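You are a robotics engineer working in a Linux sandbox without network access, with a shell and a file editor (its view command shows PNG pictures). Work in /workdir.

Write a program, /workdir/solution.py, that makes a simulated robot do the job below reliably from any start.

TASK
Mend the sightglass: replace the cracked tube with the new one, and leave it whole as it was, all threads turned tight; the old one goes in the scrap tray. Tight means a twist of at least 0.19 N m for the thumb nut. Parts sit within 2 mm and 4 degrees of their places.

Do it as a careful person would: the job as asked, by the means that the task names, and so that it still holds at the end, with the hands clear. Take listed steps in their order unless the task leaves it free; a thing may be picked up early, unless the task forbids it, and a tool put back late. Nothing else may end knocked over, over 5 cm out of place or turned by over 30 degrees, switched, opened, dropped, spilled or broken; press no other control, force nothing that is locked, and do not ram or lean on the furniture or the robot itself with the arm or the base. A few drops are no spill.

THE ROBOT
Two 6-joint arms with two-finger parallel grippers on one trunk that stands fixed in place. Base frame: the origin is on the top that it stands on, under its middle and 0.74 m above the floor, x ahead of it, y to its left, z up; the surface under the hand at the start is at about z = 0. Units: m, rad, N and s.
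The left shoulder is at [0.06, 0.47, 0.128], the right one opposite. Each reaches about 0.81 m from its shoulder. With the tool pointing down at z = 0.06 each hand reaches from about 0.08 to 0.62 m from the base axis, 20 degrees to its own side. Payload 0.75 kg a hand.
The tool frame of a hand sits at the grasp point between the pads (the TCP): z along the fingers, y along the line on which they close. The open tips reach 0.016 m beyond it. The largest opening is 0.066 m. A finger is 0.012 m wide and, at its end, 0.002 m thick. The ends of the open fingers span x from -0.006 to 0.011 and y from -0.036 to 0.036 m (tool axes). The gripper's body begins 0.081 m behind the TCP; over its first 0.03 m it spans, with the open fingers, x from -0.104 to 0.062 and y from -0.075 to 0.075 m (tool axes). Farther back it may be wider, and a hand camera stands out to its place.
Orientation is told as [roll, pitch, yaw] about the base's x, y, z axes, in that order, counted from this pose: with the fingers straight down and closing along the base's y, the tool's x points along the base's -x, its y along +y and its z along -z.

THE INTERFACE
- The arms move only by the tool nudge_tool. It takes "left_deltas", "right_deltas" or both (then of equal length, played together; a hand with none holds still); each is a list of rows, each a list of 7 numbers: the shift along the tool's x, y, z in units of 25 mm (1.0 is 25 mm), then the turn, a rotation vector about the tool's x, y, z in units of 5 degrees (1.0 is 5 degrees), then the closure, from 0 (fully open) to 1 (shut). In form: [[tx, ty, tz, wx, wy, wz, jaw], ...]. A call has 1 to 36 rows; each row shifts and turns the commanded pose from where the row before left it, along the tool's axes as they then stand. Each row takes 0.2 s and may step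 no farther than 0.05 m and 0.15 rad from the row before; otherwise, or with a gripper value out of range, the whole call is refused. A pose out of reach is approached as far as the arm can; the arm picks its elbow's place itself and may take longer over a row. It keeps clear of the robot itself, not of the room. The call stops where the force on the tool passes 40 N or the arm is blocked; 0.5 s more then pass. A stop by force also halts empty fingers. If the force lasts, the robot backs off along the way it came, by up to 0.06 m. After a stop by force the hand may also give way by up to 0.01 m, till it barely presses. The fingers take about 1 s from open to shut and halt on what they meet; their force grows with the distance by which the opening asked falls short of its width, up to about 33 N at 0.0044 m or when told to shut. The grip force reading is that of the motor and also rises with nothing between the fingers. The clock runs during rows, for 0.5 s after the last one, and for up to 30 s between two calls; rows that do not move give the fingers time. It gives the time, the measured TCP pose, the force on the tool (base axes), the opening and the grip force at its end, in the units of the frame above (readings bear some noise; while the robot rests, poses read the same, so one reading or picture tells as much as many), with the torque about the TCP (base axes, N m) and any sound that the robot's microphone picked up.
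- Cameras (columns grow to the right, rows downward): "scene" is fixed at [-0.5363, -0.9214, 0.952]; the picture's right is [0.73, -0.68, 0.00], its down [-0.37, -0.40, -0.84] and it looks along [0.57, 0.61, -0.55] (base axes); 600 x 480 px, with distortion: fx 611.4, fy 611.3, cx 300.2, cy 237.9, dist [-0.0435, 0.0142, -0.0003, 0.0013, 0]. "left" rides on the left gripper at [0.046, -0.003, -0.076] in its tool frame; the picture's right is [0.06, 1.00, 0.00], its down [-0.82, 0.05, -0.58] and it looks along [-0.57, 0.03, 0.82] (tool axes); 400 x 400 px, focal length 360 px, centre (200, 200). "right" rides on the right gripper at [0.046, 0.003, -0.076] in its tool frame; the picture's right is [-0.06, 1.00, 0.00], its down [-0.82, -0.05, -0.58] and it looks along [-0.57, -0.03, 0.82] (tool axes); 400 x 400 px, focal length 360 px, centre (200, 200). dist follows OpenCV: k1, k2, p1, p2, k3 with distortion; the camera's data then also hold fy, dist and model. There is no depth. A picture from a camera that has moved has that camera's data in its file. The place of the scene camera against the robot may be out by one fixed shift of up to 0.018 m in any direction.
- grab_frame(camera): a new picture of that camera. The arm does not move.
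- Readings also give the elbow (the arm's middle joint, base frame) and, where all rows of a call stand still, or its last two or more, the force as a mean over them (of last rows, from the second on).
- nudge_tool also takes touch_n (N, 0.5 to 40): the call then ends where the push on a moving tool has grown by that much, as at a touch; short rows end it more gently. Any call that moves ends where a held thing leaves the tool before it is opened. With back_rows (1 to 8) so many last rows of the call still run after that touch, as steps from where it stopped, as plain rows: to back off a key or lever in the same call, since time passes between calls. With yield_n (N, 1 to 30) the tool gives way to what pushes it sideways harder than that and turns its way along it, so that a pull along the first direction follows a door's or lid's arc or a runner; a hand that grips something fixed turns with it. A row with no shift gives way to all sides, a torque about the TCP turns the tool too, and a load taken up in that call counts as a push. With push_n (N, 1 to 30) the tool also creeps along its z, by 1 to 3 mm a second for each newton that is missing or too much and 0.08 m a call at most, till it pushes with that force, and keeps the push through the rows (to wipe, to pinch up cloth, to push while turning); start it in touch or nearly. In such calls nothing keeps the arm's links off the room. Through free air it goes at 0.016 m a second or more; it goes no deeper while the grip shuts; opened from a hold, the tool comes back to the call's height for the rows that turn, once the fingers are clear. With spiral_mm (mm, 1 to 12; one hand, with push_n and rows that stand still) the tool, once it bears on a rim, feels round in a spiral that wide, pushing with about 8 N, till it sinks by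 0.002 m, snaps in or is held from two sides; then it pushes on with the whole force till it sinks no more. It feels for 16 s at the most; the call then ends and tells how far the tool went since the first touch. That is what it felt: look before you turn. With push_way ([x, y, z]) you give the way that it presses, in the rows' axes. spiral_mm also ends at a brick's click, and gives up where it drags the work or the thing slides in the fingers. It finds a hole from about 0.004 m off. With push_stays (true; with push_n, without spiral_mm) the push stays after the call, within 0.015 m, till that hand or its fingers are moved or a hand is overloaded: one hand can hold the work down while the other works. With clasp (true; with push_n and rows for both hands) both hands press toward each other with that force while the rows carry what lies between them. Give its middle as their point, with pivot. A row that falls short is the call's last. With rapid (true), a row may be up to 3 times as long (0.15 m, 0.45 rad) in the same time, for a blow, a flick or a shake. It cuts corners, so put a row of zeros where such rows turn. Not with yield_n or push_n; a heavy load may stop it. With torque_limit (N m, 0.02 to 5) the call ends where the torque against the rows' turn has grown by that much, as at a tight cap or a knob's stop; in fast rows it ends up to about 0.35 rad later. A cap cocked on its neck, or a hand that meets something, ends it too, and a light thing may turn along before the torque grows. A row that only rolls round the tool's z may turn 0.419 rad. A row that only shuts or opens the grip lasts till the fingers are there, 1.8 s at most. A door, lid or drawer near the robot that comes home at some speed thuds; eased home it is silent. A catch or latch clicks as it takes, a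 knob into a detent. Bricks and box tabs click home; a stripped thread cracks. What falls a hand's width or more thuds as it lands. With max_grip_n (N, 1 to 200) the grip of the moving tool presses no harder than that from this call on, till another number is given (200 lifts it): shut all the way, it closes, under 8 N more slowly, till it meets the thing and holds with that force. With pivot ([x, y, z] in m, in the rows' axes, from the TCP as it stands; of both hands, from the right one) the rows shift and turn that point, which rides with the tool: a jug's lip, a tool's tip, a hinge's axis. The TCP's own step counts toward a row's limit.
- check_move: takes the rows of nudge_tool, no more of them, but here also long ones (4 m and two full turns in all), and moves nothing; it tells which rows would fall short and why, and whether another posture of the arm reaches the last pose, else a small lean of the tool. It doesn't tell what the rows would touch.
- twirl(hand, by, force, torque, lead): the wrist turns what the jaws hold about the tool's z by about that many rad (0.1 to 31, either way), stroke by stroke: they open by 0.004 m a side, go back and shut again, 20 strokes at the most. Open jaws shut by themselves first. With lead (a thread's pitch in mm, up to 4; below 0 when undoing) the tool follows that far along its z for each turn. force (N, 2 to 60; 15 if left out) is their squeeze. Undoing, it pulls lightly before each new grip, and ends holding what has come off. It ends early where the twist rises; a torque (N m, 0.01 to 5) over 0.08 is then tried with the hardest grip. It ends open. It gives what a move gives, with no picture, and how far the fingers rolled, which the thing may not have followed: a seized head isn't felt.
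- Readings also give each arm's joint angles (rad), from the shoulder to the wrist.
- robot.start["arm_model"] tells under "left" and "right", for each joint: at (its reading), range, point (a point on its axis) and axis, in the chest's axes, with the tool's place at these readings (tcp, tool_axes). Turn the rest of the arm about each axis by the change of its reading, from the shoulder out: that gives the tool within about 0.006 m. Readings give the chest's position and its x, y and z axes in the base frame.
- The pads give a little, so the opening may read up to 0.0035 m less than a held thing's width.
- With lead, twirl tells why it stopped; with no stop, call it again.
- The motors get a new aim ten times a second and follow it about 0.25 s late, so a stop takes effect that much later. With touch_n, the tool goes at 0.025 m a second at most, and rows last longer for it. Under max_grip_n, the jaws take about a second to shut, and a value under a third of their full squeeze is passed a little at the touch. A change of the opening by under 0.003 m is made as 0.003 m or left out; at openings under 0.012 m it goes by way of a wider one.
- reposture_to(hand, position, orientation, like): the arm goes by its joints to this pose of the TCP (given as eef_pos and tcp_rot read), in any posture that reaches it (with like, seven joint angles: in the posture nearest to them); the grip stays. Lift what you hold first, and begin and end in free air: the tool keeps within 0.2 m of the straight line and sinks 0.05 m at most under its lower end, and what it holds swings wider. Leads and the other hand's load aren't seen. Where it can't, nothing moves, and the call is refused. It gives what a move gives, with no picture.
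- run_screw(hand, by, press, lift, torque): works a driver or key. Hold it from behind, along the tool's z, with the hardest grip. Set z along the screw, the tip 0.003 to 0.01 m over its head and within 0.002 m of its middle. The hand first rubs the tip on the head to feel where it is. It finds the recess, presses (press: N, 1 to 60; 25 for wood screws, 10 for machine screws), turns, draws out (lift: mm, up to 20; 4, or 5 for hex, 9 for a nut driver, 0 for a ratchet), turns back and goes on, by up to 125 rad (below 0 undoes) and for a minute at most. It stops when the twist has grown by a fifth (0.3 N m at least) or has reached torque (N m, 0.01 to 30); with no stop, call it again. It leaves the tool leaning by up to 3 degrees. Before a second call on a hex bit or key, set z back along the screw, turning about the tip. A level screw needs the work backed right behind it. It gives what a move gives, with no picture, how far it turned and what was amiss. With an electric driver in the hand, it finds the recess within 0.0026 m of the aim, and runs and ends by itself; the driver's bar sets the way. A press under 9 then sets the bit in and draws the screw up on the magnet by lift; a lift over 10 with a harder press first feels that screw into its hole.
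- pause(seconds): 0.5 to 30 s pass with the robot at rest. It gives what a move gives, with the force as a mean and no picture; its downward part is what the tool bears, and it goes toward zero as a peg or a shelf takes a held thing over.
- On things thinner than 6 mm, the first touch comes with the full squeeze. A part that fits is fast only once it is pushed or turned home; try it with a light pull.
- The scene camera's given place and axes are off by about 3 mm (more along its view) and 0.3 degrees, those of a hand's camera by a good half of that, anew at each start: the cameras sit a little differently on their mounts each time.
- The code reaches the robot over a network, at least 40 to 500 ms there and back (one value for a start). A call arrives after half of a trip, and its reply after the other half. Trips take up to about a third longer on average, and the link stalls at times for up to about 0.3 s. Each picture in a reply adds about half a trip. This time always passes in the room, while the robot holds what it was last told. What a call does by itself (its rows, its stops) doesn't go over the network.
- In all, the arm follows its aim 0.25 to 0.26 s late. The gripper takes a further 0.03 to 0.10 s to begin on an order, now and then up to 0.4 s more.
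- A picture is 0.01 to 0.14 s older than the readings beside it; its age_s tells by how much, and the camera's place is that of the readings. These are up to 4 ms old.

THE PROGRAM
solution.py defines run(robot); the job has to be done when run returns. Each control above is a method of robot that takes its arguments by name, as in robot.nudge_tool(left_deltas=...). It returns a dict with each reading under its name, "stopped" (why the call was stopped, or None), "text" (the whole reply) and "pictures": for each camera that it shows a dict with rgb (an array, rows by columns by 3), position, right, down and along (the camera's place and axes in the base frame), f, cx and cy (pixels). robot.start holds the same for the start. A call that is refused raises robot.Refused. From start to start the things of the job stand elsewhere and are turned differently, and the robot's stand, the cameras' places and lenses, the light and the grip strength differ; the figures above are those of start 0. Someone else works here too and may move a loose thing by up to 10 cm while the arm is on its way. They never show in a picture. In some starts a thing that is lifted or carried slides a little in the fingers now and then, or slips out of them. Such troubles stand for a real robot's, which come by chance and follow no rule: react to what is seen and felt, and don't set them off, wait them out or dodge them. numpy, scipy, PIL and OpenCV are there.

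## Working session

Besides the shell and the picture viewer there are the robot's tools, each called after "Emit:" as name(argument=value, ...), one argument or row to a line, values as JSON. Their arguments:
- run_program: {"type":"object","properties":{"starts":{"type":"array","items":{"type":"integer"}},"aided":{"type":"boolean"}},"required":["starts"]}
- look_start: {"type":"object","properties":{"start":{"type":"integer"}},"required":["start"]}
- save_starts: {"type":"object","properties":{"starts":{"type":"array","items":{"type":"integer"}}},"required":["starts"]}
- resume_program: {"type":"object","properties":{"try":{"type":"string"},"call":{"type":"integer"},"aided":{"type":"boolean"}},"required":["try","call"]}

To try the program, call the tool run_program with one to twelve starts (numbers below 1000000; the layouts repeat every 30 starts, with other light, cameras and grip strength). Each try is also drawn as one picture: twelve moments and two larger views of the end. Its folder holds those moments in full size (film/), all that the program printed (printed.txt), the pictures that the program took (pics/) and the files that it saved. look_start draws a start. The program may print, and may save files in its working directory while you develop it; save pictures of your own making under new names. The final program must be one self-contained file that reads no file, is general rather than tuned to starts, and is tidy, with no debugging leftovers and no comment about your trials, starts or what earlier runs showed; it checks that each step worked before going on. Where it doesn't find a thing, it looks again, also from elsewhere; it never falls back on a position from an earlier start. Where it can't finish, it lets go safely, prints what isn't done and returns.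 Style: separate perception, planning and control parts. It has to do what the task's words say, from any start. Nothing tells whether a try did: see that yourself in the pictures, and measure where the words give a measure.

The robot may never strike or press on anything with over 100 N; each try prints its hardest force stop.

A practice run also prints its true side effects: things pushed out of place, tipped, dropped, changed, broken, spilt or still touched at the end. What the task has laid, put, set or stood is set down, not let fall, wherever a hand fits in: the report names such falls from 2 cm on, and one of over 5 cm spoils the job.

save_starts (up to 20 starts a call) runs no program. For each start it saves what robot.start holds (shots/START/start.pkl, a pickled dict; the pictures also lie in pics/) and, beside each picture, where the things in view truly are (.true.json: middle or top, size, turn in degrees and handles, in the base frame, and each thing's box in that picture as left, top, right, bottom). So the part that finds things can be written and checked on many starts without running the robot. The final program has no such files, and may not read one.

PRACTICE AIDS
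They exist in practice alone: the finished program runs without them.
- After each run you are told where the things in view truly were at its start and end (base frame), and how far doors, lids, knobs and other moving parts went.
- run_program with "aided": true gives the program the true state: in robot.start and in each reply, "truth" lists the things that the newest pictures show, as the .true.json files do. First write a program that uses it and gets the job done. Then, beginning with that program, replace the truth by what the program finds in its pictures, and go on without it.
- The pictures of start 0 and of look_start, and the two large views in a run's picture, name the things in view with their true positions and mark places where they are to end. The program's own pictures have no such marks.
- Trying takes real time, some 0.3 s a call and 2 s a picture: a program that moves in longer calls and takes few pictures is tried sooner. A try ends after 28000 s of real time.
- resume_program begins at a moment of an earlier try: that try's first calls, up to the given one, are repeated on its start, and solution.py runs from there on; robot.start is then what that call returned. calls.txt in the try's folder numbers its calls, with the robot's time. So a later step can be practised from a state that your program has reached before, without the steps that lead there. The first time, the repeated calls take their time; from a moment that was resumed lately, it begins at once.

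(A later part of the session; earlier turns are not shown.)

```bash
cd /workdir; cat src/50_arm*; ls runs | tail -15; ls runs/162_start365; cat dev/sheet.py; cat /tmp/r1.py /tmp/c296.py
```

```text
# --------------------------------------------------------------------------------------
# Control: the arm's kinematics, its calibration and friction-aware motion
# --------------------------------------------------------------------------------------

class Dropped(Exception):
    """The hand has lost what it held."""


class Chain:
    """Nominal kinematics of one arm, from the robot's own description."""

    def __init__(self, model, chest):
        self.used = [k for k, axis in enumerate(model["axis"]) if np.linalg.norm(axis) > 0.5]
        axes = np.array(model["axis"])[self.used]
        self.axes = axes / np.linalg.norm(axes, axis=1)[:, None]
        self.points = np.array(model["point"])[self.used] + chest
        self.home = np.array(model["at"])[self.used]
        self.low, self.high = np.array(model["range"])[self.used].T
        self.tool = pose(np.add(model["tcp"], chest), orthonormal(model["tool_axes"]).T)
        self.swing_sense, self.roll_sense = np.sign(self.axes[[0, 5], 2])

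    def frames(self, q):
        T, axes, points = np.eye(4), [], []
        for axis, point, angle in zip(self.axes, self.points, q - self.home):
            axes.append(T[:3, :3] @ axis)
            points.append(apply(T, point))
            R = rot(axis * angle)
            T = T @ pose(point - R @ point, R)
        return T @ self.tool, np.array(axes), np.array(points)

    def forward(self, q):
        return self.frames(q)[0]

    def solve(self, goal, q, forward=None):
        """Joint angles near q that put the tool at goal, or None."""
        for _ in range(40):
            T, axes, points = self.frames(q)
            miss = gap(forward(q) if forward else T, goal)
            if np.abs(miss).max() < 1e-5:
                return q if np.all((q > self.low) & (q < self.high)) else None
            J = np.c_[np.cross(axes, T[:3, 3] - points), axes].T
            step = J.T @ np.linalg.solve(J @ J.T + 1e-6 * np.eye(6), miss)
            q = q + step * min(1.0, 0.4 / np.abs(step).max())
        return None


class Calibration:
    """Where the camera truly is at given joint readings, learnt from views of the stand.

    The unknowns are an offset for each joint, the sag of shoulder and elbow under their
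    load, the camera's seat on the hand, and the place of the stand.
    """

    PRIOR = np.r_[np.array([1.2, 0.8, 0.8, 2.5, 2.5, 3.5]) * DEG, 0.02, 0.02,
                  [1.0 * MM] * 3, [0.2 * DEG] * 3, 0.012, 0.012, 1.5 * DEG]
    SCATTER = spread(0.35 * MM, 0.1 * DEG)

    def __init__(self, chain, mount):
        self.chain, self.mount = chain, mount
        self.restart(np.eye(4))

    def restart(self, stand):
        self.stand_guess = np.r_[stand[:2, 3], heading(stand)]
        self.anchor = None
        self.x = np.zeros(len(self.PRIOR))
        self.sightings = []

    def own_camera(self, q, x):
        v = x * self.PRIOR
        points = self.chain.frames(q)[2]
        levers = np.linalg.norm(points[4, :2] - points[1:3, :2], axis=1) - (0.37, 0.3)
        offsets = v[:6] + np.r_[0, v[6:8] * levers, 0, 0, 0]
        return self.chain.forward(q + offsets) @ displaced(self.mount, v[8:14])

    def camera(self, q):
        """The camera's pose; with an anchor, in the frame in which the stand is there."""
        T = self.own_camera(q, self.x)
        return T if self.anchor is None else self.anchor @ inverse(self.own_stand(self.x)) @ T

    def roll_offset(self):
        return self.x[5] * self.PRIOR[5]

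    def tool(self, q):
        return self.camera(q) @ inverse(self.mount)

    def own_stand(self, x):
        place = self.stand_guess + (x * self.PRIOR)[14:]
        return upright(place[0], place[1], 0, place[2])

    def stand(self):
        return self.own_stand(self.x) if self.anchor is None else self.anchor

    def add(self, q, view):
        """Take in a view whose pose was fitted to the stand."""
        stand = self.stand()
        turn = np.kron(np.eye(2), stand[:3, :3])
        covariance = np.linalg.inv(turn.T @ view.information @ turn + np.eye(6))
        weight = np.linalg.inv(np.linalg.cholesky(covariance + np.diag(self.SCATTER ** 2)))
        self.sightings.append((q, inverse(stand) @ view.T, weight))
        trust = np.ones(len(self.sightings))
        for _ in range(3):
            self.x = least_squares(lambda x: np.r_[x, (self.misses(x) * trust[:, None]).ravel()],
                                   self.x, rounds=1)[0]
            trust = (1 + (self.misses(self.x) ** 2).sum(1) / 20) ** -0.5

    def misses(self, x):
        back = inverse(self.own_stand(x))
        return np.array([weight @ gap(seen, back @ self.own_camera(q, x))
                         for q, seen, weight in self.sightings])


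class Hand:
    """One arm with its gripper and camera, commanded in true poses.

    A joint stands still until its aim leads it by the width of its friction band, so the
    aims that are sent lead each joint by that much in the way that it has to go.
    """

    BAND = np.array([2.5, 17.0, 6.5, 2.5, 4.5, 4.0]) * MM
    SLACK = np.array([0.6, 1.5, 1.0, 2.0, 2.0, 3.0]) * MM
    SAG = np.array([0.0, 8.0, 0.0, 0.0, 0.0, 0.0]) * MM
    STIFFNESS = np.array([80.0, 85.0, 130.0, 15.0, 35.0, 10.0])
    DRAG = 4.0
    TORQUE_BIAS = np.array([0.0, 0.4, 0.15, 0.0, 0.0, 0.0])

    def __init__(self, robot, side):
        self.robot, self.side = robot, side
        start = robot.start
        self.chain = Chain(start["arm_model"][side], np.array(start["chest position"]))
        self.jaw = 0.0
        self.note(start)
        self.lead = np.zeros(6)
        self.pressing = False
        self.load = None
        picture = start["pictures"][side]
        self.given_mount = inverse(self.read_pose()) @ camera_pose(picture)
        self.calibration = Calibration(self.chain, self.given_mount)

    # ---- readings

    def note(self, reply):
        self.reply = reply
        q = np.array(self.reading("joint angles"))[self.chain.used]
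        finer = self.chain.solve(self.read_pose(), q)
        self.q = finer if finer is not None and np.abs(finer - q).max() < 0.02 else q
        return reply

    def reading(self, name):
        return self.reply[f"{self.side}_{name}"]

    def read_pose(self):
        R = Rotation.from_euler("xyz", self.reading("tcp_rot")).as_matrix()
        return pose(self.reading("eef_pos"), R @ FINGERS_DOWN)

    @property
    def T(self):
        return self.calibration.tool(self.q)

    @property
    def opening(self):
        return self.reading("width")

    @property
    def force(self):
        return self.reply.get(f"{self.side}_mean force", self.reading("contact_force"))

    def hull(self):
        """Points on the hand, and on its load or where its fingers are bound for, in tool axes."""
        if self.load:
            return np.r_[hand_hull(self.opening), apply(self.load.hold, self.load.shape.hull())]
        return np.r_[hand_hull(self.opening), hand_hull((1 - self.jaw) * JAW_TRAVEL)]

    def felt_lead(self):
        """How far each joint's aim leads it, judged by the motors' torque."""
        _, axes, points = self.chain.frames(self.q)
        torque = np.r_[np.cross(axes[:3], points[4] - points[:3]) @ self.force,
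                       axes[3:] @ self.reading("ft_torque")]
        return (self.TORQUE_BIAS - torque) / self.STIFFNESS

    # ---- pictures

    def picture(self):
        return self.robot.grab_frame(camera=self.side)["pictures"][self.side]

    def view(self, picture=None, spread=None):
        view = View(picture or self.picture(), self.calibration.camera(self.q), spread)
        view.mask_fingers(self.T, self.opening)
        if self.load:
            self.load.T = self.T @ self.load.hold
        return view

    def find_mount(self, picture):
        """Learn the camera's seat on the hand from the fingers in a picture."""
        view = View(picture, self.given_mount, spread(1.6 * MM, 0.17 * DEG))
        fingers = [Body(fingers_shape(self.opening), np.eye(4))]
        align_roughly(view, fingers, view, 30, scales=(0.94, 0.97, 1.0, 1.03, 1.06))
        fit([view], fingers, anchors={view: self.given_mount})
        self.calibration.mount = view.T
        return fingers[0].support

    # ---- motion

    def joints_for(self, goal, q=None):
        return self.chain.solve(goal, self.q if q is None else q, self.calibration.tool)

    def aim(self, q, lead):
        return self.chain.forward(q + lead - self.SAG)

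    def rows(self, aims):
        rows = []
        for a, b in zip(aims, aims[1:]):
            step = inverse(a) @ b
            rows.append([*(step[:3, 3] / 0.025).tolist(),
                         *(rotvec(step[:3, :3]) / (5 * DEG)).tolist(), float(self.jaw)])
        return rows

    def send(self, rows, **options):
        """Play rows; False if they were stopped or fell short."""
        reply = self.note(self.robot.nudge_tool(**{f"{self.side}_deltas": rows}, **options))
        done = not reply["stopped"] and "out of reach" not in reply["text"]
        if not done:
            self.lead, self.pressing = self.felt_lead(), False
        load = self.load
        if load and (self.opening < load.widths[0] / 3 or "left the tool" in reply["text"]):
            self.load = None
            raise Dropped
        return done

    def still(self, count):
        return [[0, 0, 0, 0, 0, 0, self.jaw]] * count

    def follow(self, path, rest=0, **options):
        """Go through joint positions, one for each row; False if the move was stopped."""
        q, lead = self.q, self.lead if self.pressing else np.clip(self.lead, -self.BAND, self.BAND)
        self.pressing = False
        needed = np.abs(np.array(path) - q).max(0) > self.SLACK
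        aims = [self.aim(q, lead)]
        for target in path:
            lead = np.where(needed, np.sign(target - q) * self.BAND, lead - (target - q))
            q = target
            last, step = aims[-1], gap(aims[-1], self.aim(q, lead))
            n = int(max(np.linalg.norm(step[:3]) / 0.049, np.linalg.norm(step[3:]) / 0.149)) + 1
            aims += [displaced(last, step * (k + 1) / n) for k in range(n)]
        rows = self.rows(aims) + self.still(rest)
        for k in range(0, len(rows), 36):
            if not self.send(rows[k:k + 36], **options):
                return False
        self.lead = lead + q - self.q
        return True

    def bearing(self, T):
        return np.arctan2(*(T[:2, 3] - self.chain.points[0, :2])[::-1])

    def radius(self, T):
        return np.linalg.norm(T[:2, 3] - self.chain.points[0, :2])

    def roll_at(self, T):
        """How far the last joint has turned the hand at T, about the vertical."""
        offset = self.chain.roll_sense * self.calibration.roll_offset()
        return wrapped(heading(T) - self.bearing(T) - offset)

    def stations(self, start, goal, step, turn):
        """Poses from start to goal, round the arm's base and the way that the wrist can turn."""
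        base = self.chain.points[0] * (1, 1, 0)
        swing = wrapped(self.bearing(goal) - self.bearing(start))
        spin = self.roll_at(goal) - self.roll_at(start)
        swung = pose(base, rot((0, 0, -swing))) @ pose(-base) @ goal
        way = gap(start, displaced(swung, np.r_[0, 0, 0, 0, 0, -spin]))
        length = np.hypot(np.linalg.norm(way[:3]), swing * self.radius(start))
        angle = np.hypot(spin + swing, np.linalg.norm(way[3:]))
        n = int(np.ceil(max(length / step, angle / turn, 1)))
        return [pose(base, rot((0, 0, swing * f))) @ pose(-base)
                @ displaced(displaced(start, way * f), np.r_[0, 0, 0, 0, 0, spin * f])
                for f in np.arange(1, n + 1) / n]

    def drawn_in(self, T, radius):
        """T, brought toward the arm's base till it is no farther out than radius."""
        return pose(min(0, radius - self.radius(T)) * direction(self.bearing(T))) @ T

    def path(self, goals, step=0.025):
        """Joint positions, one for each row, that lead through the goals; None if out of reach."""
        start, q, path = self.T, self.q, []
        for goal in goals:
            for T in self.stations(start, goal, step, 0.131):
                q = self.joints_for(T, q)
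                if q is None:
                    return None
                path.append(q)
            start = goal
        return path

    def through(self, goals, step=0.025, **options):
        path = self.path(goals, step)
        if path is None:
            raise Unreachable(f"the {self.side} hand cannot reach that far")
        return self.follow(path, **options)

    def move(self, goal, step=0.025, **options):
        return self.through([goal], step, **options)

    def reaches(self, T, spare):
        """Whether the tool can stand at T with that angle to spare in every joint."""
        chain = self.chain
        q = self.joints_for(T, np.r_[chain.swing_sense * self.bearing(T), 0.0, 1.5, 0.0, 1.64,
                                     chain.roll_sense * self.roll_at(T)])
        return q is not None and np.all(np.minimum(q - chain.low, chain.high - q) > spare)

    def objections(self, path):
        """What the robot has against a path: it will not let the arm meet the robot itself."""
        path = path[::-len(path) // 35][::-1]
        aims = [self.aim(self.q, self.lead)] + [self.aim(q, 0) for q in path]
        try:
            text = self.robot.check_move(**{f"{self.side}_deltas": self.rows(aims)})["text"]
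        except self.robot.Refused:
            return True
        return "short" in text

    def keeps_clear(self, T, margin):
        """Whether the tool can go down to T, and by margin beyond, without meeting the robot."""
        above = [self.drawn_in(at_height(end, max(0.2, T[2, 3])), 0.28) for end in (self.T, T)]
        beyond = raised(self.drawn_in(T, self.radius(T) - margin / 2), -margin)
        path = self.path([*above, at_height(T, above[1][2, 3]), T, beyond], 0.05)
        return path is not None and not self.objections(path)

    def relax(self):
        """Take the aim back to where the arm is, so that it presses on nothing."""
        lead = self.lead if self.pressing else np.clip(self.lead, -self.BAND, self.BAND)
        self.lead, self.pressing = np.zeros(6), False
        self.send(self.rows([self.aim(self.q, lead), self.aim(self.q, self.lead)]))

    def roll(self, angle, step=0.415, rest=0, **options):
        """Turn the last joint to angle; False if the turn was stopped."""
        by = angle - self.q[5]
        n = int(np.ceil(abs(by) / step))
        rows = [[0, 0, 0, 0, 0, float(-by / n / (5 * DEG)), self.jaw]] * n
        return self.send(self.still(1) + rows + self.still(rest), **options)

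    def descend(self, goal, within=0.6 * MM):
        """Come down on goal in stages, so that the joints keep their way while they correct.

        False if something is in the way.
        """
        stages = [raised(goal, height * MM) for height in (14, 7, 3)]
        for stage in [T for T in stages if T[2, 3] < self.T[2, 3] - MM] + [goal]:
            if not self.move(stage, step=0.008, rest=3) or self.push() > 12:
                return False
        for _ in range(5):
            miss = gap(self.T, goal)
            level = abs(miss[2]) < 1.2 * MM
            if level and np.linalg.norm(miss[:2]) < within:
                break
            aim = at_height(goal, self.T[2, 3]) if level else goal
            if not self.move(aim, rest=3) or self.push() > 12:
                return False
        return True

    def push(self):
        """The force with which the hand bears down, once it has been moving down."""
        return self.force[2] - self.DRAG

    def press(self, goal, force, step=1.5 * MM):
        """Go down in short steps till the hand bears force (True) or is at goal (False)."""
        z = self.T[2, 3]
        while self.T[2, 3] > goal[2, 3] and z > goal[2, 3] - 8 * MM:
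            z -= step
            self.move(at_height(goal, z), rest=2)
            self.pressing = True
            if self.push() > force:
                return True
        return False

    def grip(self, opening, **options):
        self.jaw = float(np.clip(1 - opening / JAW_TRAVEL, 0, 1))
        self.send([[0, 0, 0, 0, 0, 0, self.jaw]] * 2, **options)
        return self.opening
160_start295
161_start3
161_start8
162_start297
162_start298
162_start299
162_start360
162_start361
162_start362
162_start363
162_start364
162_start365
162_start366
162_start367
162_start368
calls.txt
film
film.png
pics
printed.txt
solution.py
import cv2,glob,numpy as np,sys
d,a,b=sys.argv[1],int(sys.argv[2]),int(sys.argv[3]); sz=int(sys.argv[4]) if len(sys.argv)>4 else 400
fs=[f for f in sorted(glob.glob('/workdir/runs/%s/pics/*_[lr]*.png'%d),key=lambda f:int(f.split('/')[-1].split('_')[0])) if a<=int(f.split('/')[-1].split('_')[0])<=b]
ims=[cv2.resize((255*(cv2.imread(f)/255.)**0.7).astype(np.uint8),(sz,sz)) for f in fs]
for im,f in zip(ims,fs): cv2.putText(im,f.split('/')[-1],(5,15),0,0.5,(0,255,255))
c=min(len(ims),1600//sz)
while len(ims)%c: ims.append(np.zeros_like(ims[0]))
cv2.imwrite('/tmp/sheet.png',np.vstack([np.hstack(ims[k:k+c]) for k in range(0,len(ims),c)]))
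def run(robot):
    drive(robot)
    print(''.join(l[:200] for l in open('say.txt') if 'FAILED' in l or 'NOTE' in l))
def setup2(robot,run,ck):
    global _log,SAVE
    now=robot.start
    robot=_log=Log(robot,None)
    job,k0=restore(robot,run,ck)
    for w in (job.left,job.right):
        h=w.hand; h.note(now); h.jaw=0.0; h.load=None
        h.lead=np.clip(h.felt_lead(),-h.BAND,h.BAND); h.pressing=False
    return job
_ob=Hand.objections
def _obj(self,path):
    r=_ob(self,path)
    if r:
        L=readlog('.')[-1][2] if False else None
        say('OBJ',[ (self.calibration.tool(q)[:3,3]*1e3).round() for q in path[::max(1,len(path)//6)]], _last[0])
    return r
Hand.objections=_obj
_last=[None]
_ga=Log.__getattr__
def _ga2(s,name):
    f=_ga(s,name)
    def g(**k):
        r=f(**k)
        if name=='check_move': _last[0]=r['text'][:600].replace('\n',' | ')
        return r
    return g
Log.__getattr__=_ga2
```

```bash
cd /workdir; python3 dev/sheet.py 162_start365 395 500 400; sed -n 350,435p runs/162_start365/calls.txt | cut -c1-170
```

```text
350 665.6 s check_move
351 666.0 s check_move
352 671.4 s nudge_tool
353 671.8 s grab_frame
354 674.0 s nudge_tool
355 677.2 s nudge_tool
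356 679.0 s nudge_tool
357 680.6 s nudge_tool
358 682.3 s nudge_tool
359 683.9 s nudge_tool
360 685.5 s nudge_tool
361 687.2 s nudge_tool
362 688.8 s nudge_tool
363 690.7 s nudge_tool
364 692.1 s nudge_tool
365 692.9 s check_move
366 693.2 s check_move
367 697.4 s nudge_tool
368 697.8 s grab_frame
369 700.1 s nudge_tool
370 701.7 s nudge_tool
371 703.3 s nudge_tool
372 704.9 s nudge_tool
373 706.7 s nudge_tool
374 708.3 s nudge_tool
375 710.0 s nudge_tool
376 711.6 s nudge_tool
377 713.1 s nudge_tool
378 714.5 s nudge_tool
379 716.0 s nudge_tool
380 717.4 s nudge_tool
381 718.4 s nudge_tool
382 719.8 s nudge_tool
383 721.7 s nudge_tool
384 722.4 s check_move
385 722.7 s check_move
386 725.3 s nudge_tool
387 725.7 s grab_frame
388 730.3 s nudge_tool
389 733.3 s nudge_tool
390 734.9 s nudge_tool
391 736.5 s nudge_tool
392 738.1 s nudge_tool
393 739.6 s nudge_tool
394 741.2 s nudge_tool
395 742.8 s nudge_tool
396 744.2 s nudge_tool
397 744.6 s check_move
398 745.1 s check_move
399 752.1 s nudge_tool
400 752.5 s grab_frame
401 755.0 s nudge_tool
402 756.6 s nudge_tool
403 758.3 s nudge_tool
404 759.8 s nudge_tool
405 761.4 s nudge_tool
406 763.0 s nudge_tool
407 764.4 s nudge_tool
408 765.8 s nudge_tool
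409 767.3 s nudge_tool
410 768.7 s nudge_tool
411 770.1 s nudge_tool
412 771.6 s nudge_tool
413 773.0 s nudge_tool
414 774.4 s nudge_tool
415 775.4 s nudge_tool
416 775.7 s grab_frame
417 777.3 s nudge_tool
418 778.9 s nudge_tool
419 780.7 s nudge_tool
420 782.3 s nudge_tool
421 783.9 s nudge_tool
422 784.2 s grab_frame
423 785.8 s nudge_tool
424 787.3 s nudge_tool
425 787.6 s grab_frame
426 788.8 s nudge_tool
427 790.4 s nudge_tool
428 792.3 s nudge_tool
429 792.5 s grab_frame
430 793.3 s check_move
431 793.7 s check_move
432 797.3 s nudge_tool
433 797.6 s grab_frame
434 800.1 s nudge_tool
435 803.6 s nudge_tool
```

View /tmp/sheet.png

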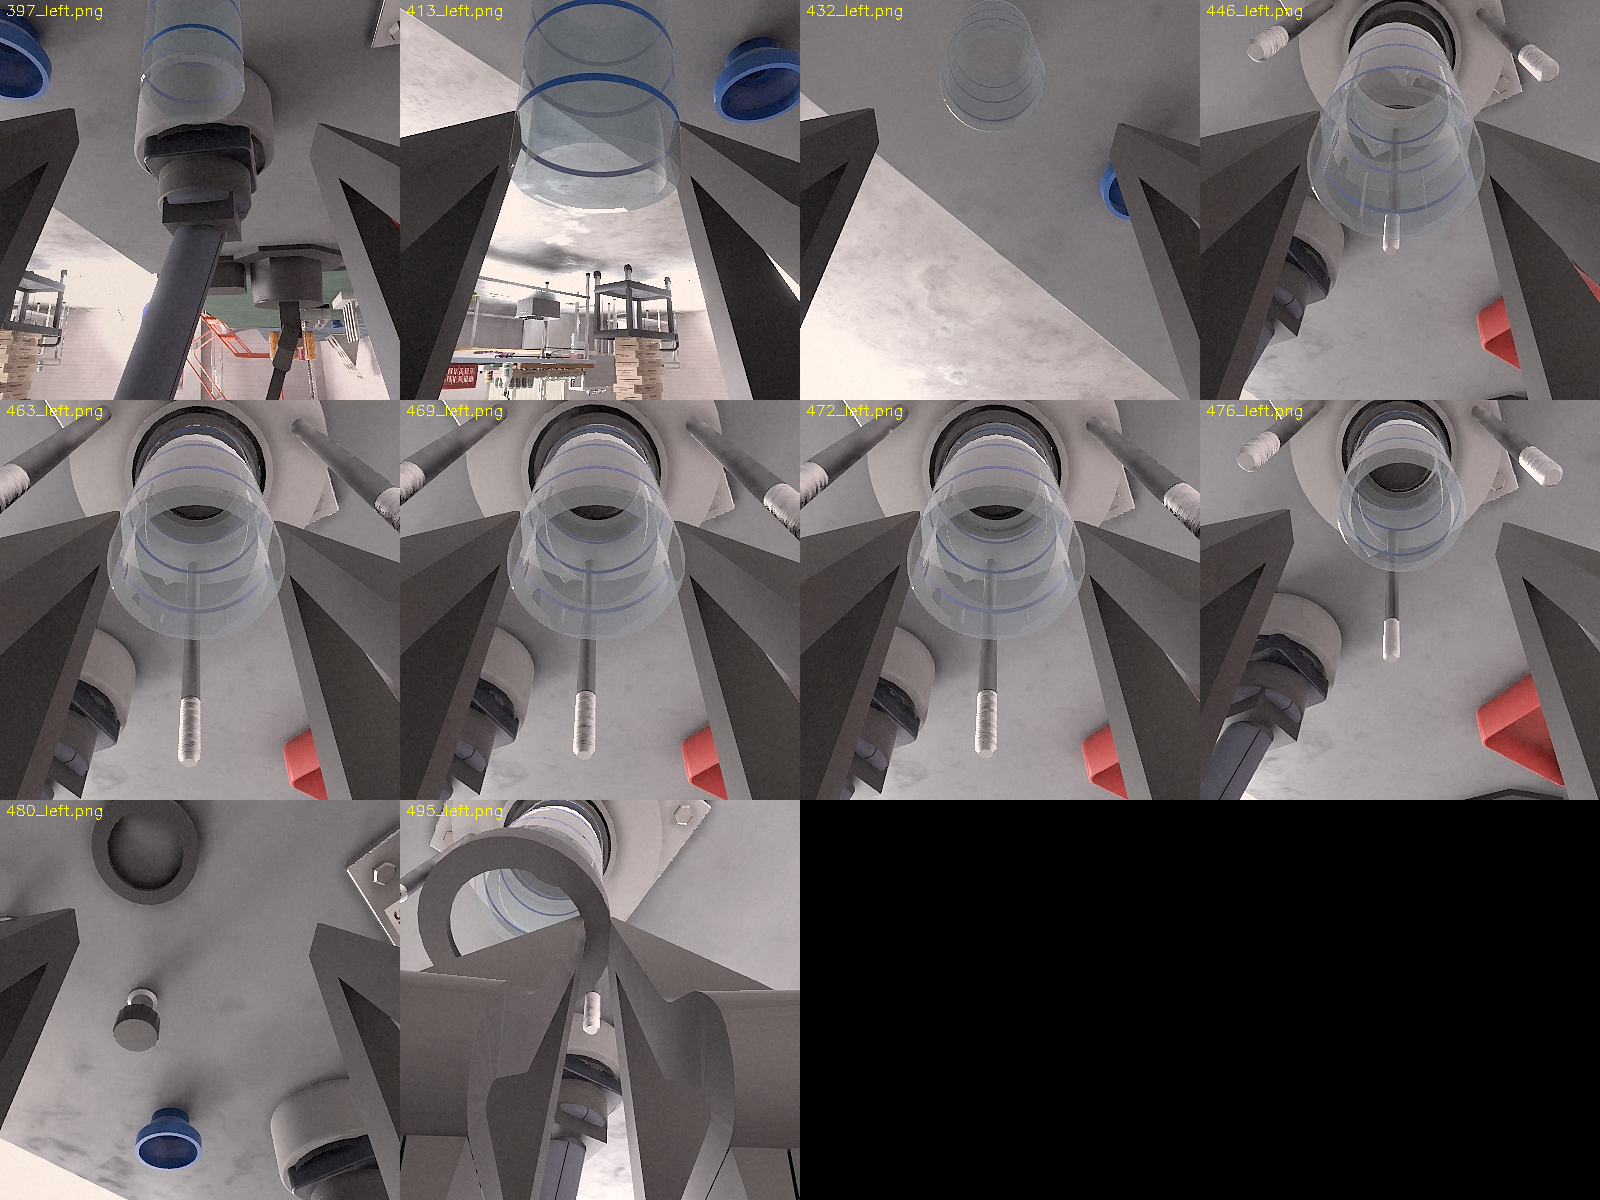

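```bash
cd /workdir; python3 dev/sheet.py 162_start365 496 700 400; cat runs/162_start365/printed.txt; sed -n 447,490p runs/162_start365/calls.txt | cut -c1-170 | tr '\n' ';'
```

```text
Stopped: the upper seal does not sit right.
Not done: put seal on, put flange on, put nuts on, tighten nuts, scrap tube
447 822.4 s grab_frame;448 824.4 s nudge_tool;449 825.9 s nudge_tool;450 827.6 s nudge_tool;451 829.2 s nudge_tool;452 830.8 s nudge_tool;453 832.4 s nudge_tool;454 834.1 s nudge_tool;455 835.7 s nudge_tool;456 837.1 s nudge_tool;457 838.5 s nudge_tool;458 840.0 s nudge_tool;459 841.4 s nudge_tool;460 842.8 s nudge_tool;461 844.2 s nudge_tool;462 845.6 s nudge_tool;463 847.0 s nudge_tool;464 848.4 s nudge_tool;465 849.4 s nudge_tool;466 850.8 s nudge_tool;467 852.6 s nudge_tool;468 853.0 s check_move;469 854.4 s nudge_tool;470 854.8 s check_move;471 857.4 s nudge_tool;472 857.7 s grab_frame;473 859.4 s nudge_tool;474 861.0 s nudge_tool;475 862.6 s nudge_tool;476 864.3 s nudge_tool;477 865.7 s nudge_tool;478 867.1 s nudge_tool;479 868.5 s nudge_tool;480 869.9 s nudge_tool;481 871.4 s nudge_tool;482 872.9 s nudge_tool;483 874.7 s nudge_tool;484 875.0 s grab_frame;485 875.6 s check_move;486 876.0 s check_move;487 878.6 s nudge_tool;488 878.9 s grab_frame;489 880.9 s nudge_tool;490 883.8 s nudge_tool;
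```

View /tmp/sheet.png

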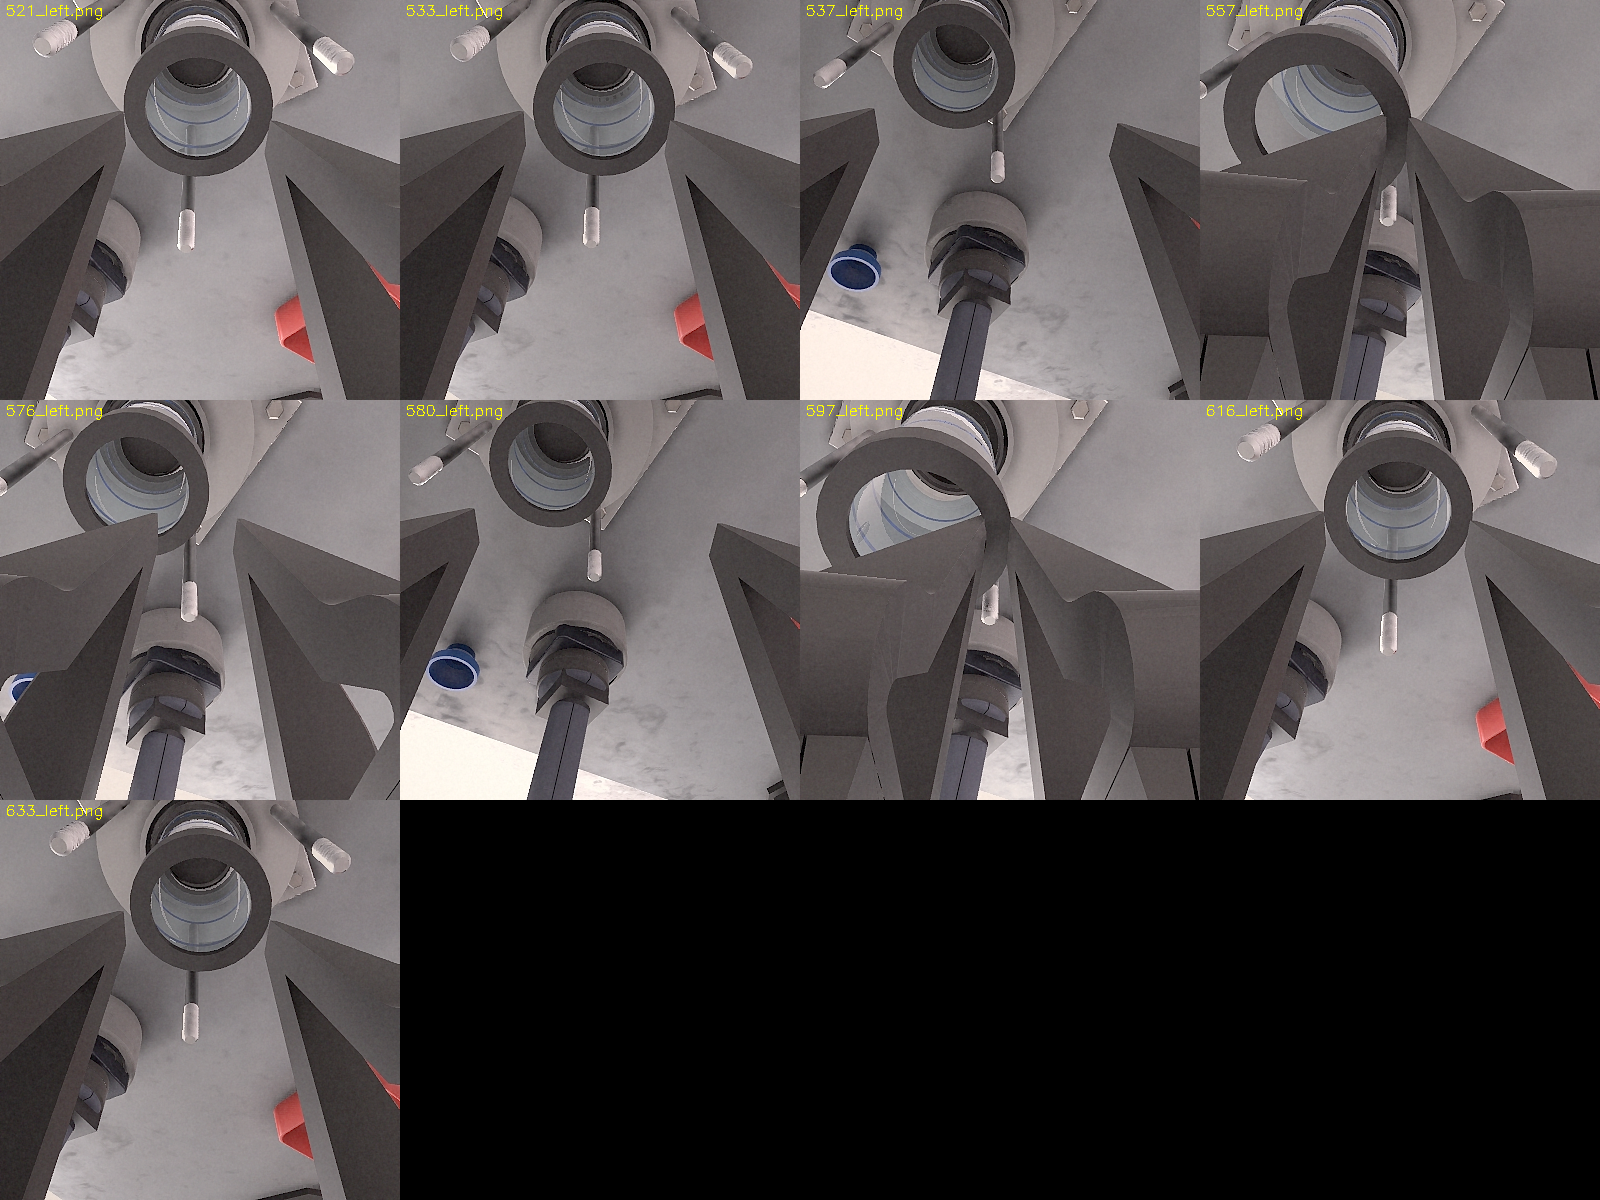

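```bash
cd /workdir; cat dev/trace.py; cat dev/lib.py | head -60; ls dev | tr '\n' ' '; cat runs/162_start365/pics/476_left.json
```

```text
# ---- tracing wrappers (dev only)
_fit=fit; _nfit=[0]; SAVE=True
def fit(views,bodies,blur=4.0,anchors=None,screens=()):
    before={i:(anchors or {}).get(i,i.T) for i in [*views,*bodies] if i.spread is not None}
    _fit(views,bodies,blur,anchors,screens)
    if _log is None: return
    import inspect
    say('  fit',inspect.stack()[1].function,' '.join('%s:%.2f/%d'%(getattr(b,'name','b')[:7].replace(' ','_'),b.support,b.points) for b in bodies if b.points),*[('view' if isinstance(i,View) else 'body')+str(gap(T,i.T)*np.r_[[1e3]*3,[1/DEG]*3]) for i,T in before.items()])
    if SAVE:
        _nfit[0]+=1; os.makedirs('fits',exist_ok=True)
        im=cv2.resize(views[0].rgb,None,fx=1.25,fy=1.25,interpolation=cv2.INTER_CUBIC); im=(255*(im/255.)**0.7).astype(np.uint8)
        for b in bodies:
            o=Outline(views[0],b,[*bodies,*screens])
            if not len(o.own): continue
            o.search(5)
            for u,k in zip(o.pixels,o.match(1.0)[1]): cv2.circle(im,tuple(np.round((u+.5)*1.25-.5).astype(int).tolist()),1,(0,255,0) if k>.5 else (255,0,0),-1)
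        cv2.putText(im,'%d %s'%(_log.n,inspect.stack()[1].function),(5,15),0,0.5,(255,255,0))
        cv2.imwrite('fits/%04d_%03d.jpg'%(_log.n,_nfit[0]),im[...,::-1])
_send=Hand.send
def _traced_send(self,rows,**o):
    ok=_send(self,rows,**o); r=self.reply
    e=[x for x in extra(r) if x.strip() and not x.startswith(('stopped in row','stops so far'))]
    if e or (r['stopped'] and 'torque grew' not in r['stopped']): say('  !!',r['stopped'] or '',e)
    return ok
Hand.send=_traced_send
def _wrap(cls,name,fmt=None):
    f=getattr(cls,name)
    def g(self,*a,**k):
        r=f(self,*a,**k)
        if _log is not None:
            h=self if isinstance(self,Hand) else self.hand
            part=[x.name for x in a if isinstance(x,Part)]
            goal=[x for x in a if isinstance(x,np.ndarray) and x.shape==(4,4)]
            say(name,part or '', r if isinstance(r,(bool,float,np.bool_)) else '','t%.0f'%h.reply['t'],'p',h.T[:3,3]*1e3,'yaw%.0f'%(heading(h.T)/DEG),('miss %s'%(gap(goal[0],h.T)*np.r_[[1e3]*3,[1/DEG]*3])) if goal and cls is Hand else '','w%.1f'%(h.opening*1e3),'Fz%.0f'%h.reading('contact_force')[2],'Tz%.2f'%h.reading('ft_torque')[2],tr(h.load or (a[0] if a and isinstance(a[0],Part) else None),h))
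        return r
    setattr(cls,name,g)
def tr(part,h):
    if part is None or not _log.truth: return ''
    c=(h.T@part.hold if h.load is part else part.T)[:3,3]; nm=part.name.replace('upper ','rubber ').replace('lower ','rubber ')
    L=[t for t in _log.truth if t['name']==nm and 'centre' in t]
    if not L: return ''
    t=min(L,key=lambda t:np.linalg.norm(t['centre']-c)); return 'TRUE %s foot %s tilt %s'%(t['centre'][:2],t['foot_top_z'][0],t['tilt'])
for n in ('descend','press'): _wrap(Hand,n)
for n in ('grasp','draw_out','release','screw_on','press_seal_home','tighten','unscrew','locate','insert','set_down'): _wrap(Worker,n)
def drive(robot,resume=None,until=99,replay=None):
    global _log
    robot=_log=Log(robot,replay)
    if resume: job,k0=restore(robot,*resume)
    else: job,k0=Job(robot),0
    for k,step in enumerate(job.steps()):
        if k0<=k<=until:
            say('=====',step.__name__)
            try: step()
            except Exception as e:
                import traceback; say('FAILED',repr(e),' < '.join('%s:%d'%(f.name,f.lineno) for f in traceback.extract_tb(e.__traceback__)[::-1] if f.name not in('g','_traced_send'))); return job
            checkpoint(robot,(job,k+1),step.__name__)
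    return job

_fh=find_hold
def find_hold(view,part):
    T=_fh(view,part); g=gap(part.hold,T)*np.r_[[1e3]*3,[1/DEG]*3]
    say('  hold',part.name,g,'NOTE slid' if abs(g[:3]).max()>4 or abs(g[3:5]).max()>3 else ''); return T
_fl=find_large
def find_large(views,shape,*a):
    b=_fl(views,shape,*a); say('  large',shape is TRAY,b and (round(b.support,2),b.T[:2,3],round(heading(b.T)/DEG)),'' if b and b.support>.55 else 'NOTE weak'); return b
_sc=seal_clings
def seal_clings(view,tube):
    c=_sc(view,tube)
    if c: say('NOTE cling')
    return c
_tr=Worker.back_off
def _trace(self,part):
    say('NOTE dropped',part.name,(self.hand.T@part.hold)[:3,3]*1e3,[(t['centre'],t['tilt']) for t in _log.truth or [] if t['name'][-4:]==part.name[-4:]]); _tr(self,part)
Worker.back_off=_trace
_og=Worker.sees_on_glass
def _ong(self,glass,part):
    r=_og(self,glass,part); say('NOTE on glass',r,part.T[:3,3]*1e3,'tilt',tilt(part.T)/DEG); return r
Worker.sees_on_glass=_ong
_ha=holds_amber
def holds_amber(view,tray):
    r=_ha(view,tray); say('amber',r,[apply(inverse(tray.T),p)[:2]*1e3 for p in coloured_places(view,AMBER,0.035,width=0.025)]); return r
_ro=Bench.rule_out
def _rule(self,spot): say('  ruled out',spot[:2,3]); _ro(self,spot)
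Bench.rule_out=_rule
_sk=Worker.seek
def _seek(self,part):
    b=part.T[:3,3]; _sk(self,part); say('NOTE' if np.linalg.norm(b-part.T[:3,3])>.02 else '','seek',part.name,b*1e3,part.T[:3,3]*1e3)
Worker.seek=_seek
_ft=Worker.feels_tight
def _feels(self):
    r=_ft(self); say('   felt',r,self.hand.reading('ft_torque')[2]); return r
Worker.feels_tight=_feels

_ss=Worker.sees_seated
def _sees(self,glass,part):
    r=_ss(self,glass,part); say('' if r else 'NOTE','seated',part.name,r,'%.2f'%part.support,tr(part,self.hand)); return r
Worker.sees_seated=_sees

_sis=seat_is_empty
def seat_ratio(view,seal,tube):
    eye=apply(inverse(seal.T),view.T[:3,3]); front=np.arctan2(eye[1],eye[0])
    arc,flanks=(direction(front+np.array(a)*DEG) for a in (range(-44,45,4),(-100,-90,-80,80,90,100)))
    rings=[apply(seal.T,r*arc+(0,0,0.003)) for r in (0.0205,0.022,0.0235)]; rings=[g[in_sight(view,g,[tube])] for g in rings]
    return np.round([view.shade(g)/view.shade(apply(seal.T,0.042*flanks)) if len(g)>2 else -1 for g in rings],2)
def seat_is_empty(view,seal,tube):
    r=_sis(view,seal,tube); say('NOTE' if r else '','empty',r,seat_ratio(view,seal,tube)); return r

def dense_hand(w):
    tip=np.linspace((8,0,16),(-2,0,16),6); root=np.linspace((25,0,-81),(-36,0,-81),6); P=[]
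    for f in (0,.5,1):
        P.append(np.linspace(tip+(0,3*f,0),root+(0,45*f,0),26).reshape(-1,3)*MM+(0,w/2,0))
    P=np.concatenate(P)
    return np.concatenate([P,P*(1,-1,1),grid((-0.021,0,-0.081),(0.083,0.075),0.0075),grid((-0.025,0,-0.115),(0.105,0.075),0.015)])
_fo=Hand.follow
def _follow(self,path,*a,**k):
    import inspect
    f=inspect.stack()[1]
    if f.function=='travel' and _log is not None:
        bench=f.frame.f_locals['self'].bench; Q=[self.q,*path]; w0=self.opening; w1=w0 if self.load else (1-self.jaw)*JAW_TRAVEL; c=[]
        for i in range(2*len(path)+1):
            T=self.calibration.tool((Q[i//2]+Q[(i+1)//2])/2); H=dense_hand(w0+(w1-w0)*min(1,i/10))
            if self.load: H=np.r_[H,apply(self.load.hold,self.load.shape.hull())]
            c.append(bench.clearance(apply(T,H),self.load))
        c=np.array(c)*1e3
        if c.min()<min(7,c[0]-1.5,c[-1]-1.5): say('NOTE near miss %.0f at %d/%d ends %.0f %.0f'%(c.min(),c.argmin(),len(c),c[0],c[-1]),inspect.stack()[2].function)
    return _fo(self,path,*a,**k)
Hand.follow=_follow

_sg=Worker.sight
def _sight(self,glass,loose=(),picture=None):
    r=_sg(self,glass,loose,picture)
    import inspect
    if inspect.stack()[1].function in ('centre_tube','_ss','sees_seated'):
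        p=loose[-1]; say('CENTRE',inspect.stack()[1].function,p.name,gap(glass.stand.T,p.T)[:3]*1e3,'%.2f/%d'%(p.support,p.points),'handz %.1f'%(self.hand.T[2,3]*1e3),'Fz%.0f'%self.hand.force[2],tr(p,self.hand))
    return r
Worker.sight=_sight
"""Mend the sight glass: put the new tube in place of the cracked one, and scrap that.

Parts of this file, in order: geometry, the parts' shapes, perception, planning, control,
and the job itself.
"""

from contextlib import suppress
from itertools import product

import cv2
import numpy as np
from scipy import ndimage
from scipy.spatial.transform import Rotation

# --------------------------------------------------------------------------------------
# Geometry
# --------------------------------------------------------------------------------------

MM = 0.001
DEG = np.pi / 180
TURN = 2 * np.pi
FINGERS_DOWN = np.diag([-1.0, 1.0, -1.0])
BLUE_LINE = 2


def rot(vector):
    return cv2.Rodrigues(np.asarray(vector, float))[0]


def rotvec(matrix):
    return Rotation.from_matrix(matrix).as_rotvec()


def pose(position=(0, 0, 0), axes=None):
    T = np.eye(4)
    T[:3, 3] = position
    if axes is not None:
        T[:3, :3] = axes
    return T


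def inverse(T):
    return pose(-T[:3, :3].T @ T[:3, 3], T[:3, :3].T)


def apply(T, points):
    return np.asarray(points) @ T[:3, :3].T + T[:3, 3]


def orthonormal(matrix):
    u, _, v = np.linalg.svd(np.asarray(matrix, float))
    return u @ v


def upright(x, y, z=0.0, yaw=0.0):
    return pose((x, y, z), rot((0, 0, yaw)))


def pointing_down(position, yaw):
    return pose(position, rot((0, 0, yaw)) @ FINGERS_DOWN)
__pycache__ after.sh b1.pkl baremap.py base.py brief.sh bundle.py calls.py carry.py cases.py cen.sh cling.py devtools.py ed.py exp1.py exp2.py exp3.py exp4.py exp5.py exp6.py exp7.py exp8.py exp9.py expbase.py fl.sh flip.py flip2.py flip3.py hang.py holds.py layouts.py lib.py mode.sh model0.py mont.py moved.py nutz.py off.py offs.py offs2.py plot.py pre224.py relay.py replay.py sheet.py slides.py slip.py sliptest.sh solution_v1.py solution_v3.py solution_v4.py solution_v5.py solution_v6.py src_v1 src_v2 src_v3 src_v4 src_v4a src_v5 src_v6 t1.py t2.py t3.py t4.py t5.py tight.py topple.py trace.py unused.py verdict.py vis0.py {"position": [0.1916, 0.1477, 0.2503], "right": [0.86, -0.5072, 0.0553], "down": [-0.4497, -0.7023, 0.5519], "along": [-0.241, -0.4995, -0.8321], "f": 360.3, "cx": 200.0, "cy": 200.0, "age_s": 0.039}
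```

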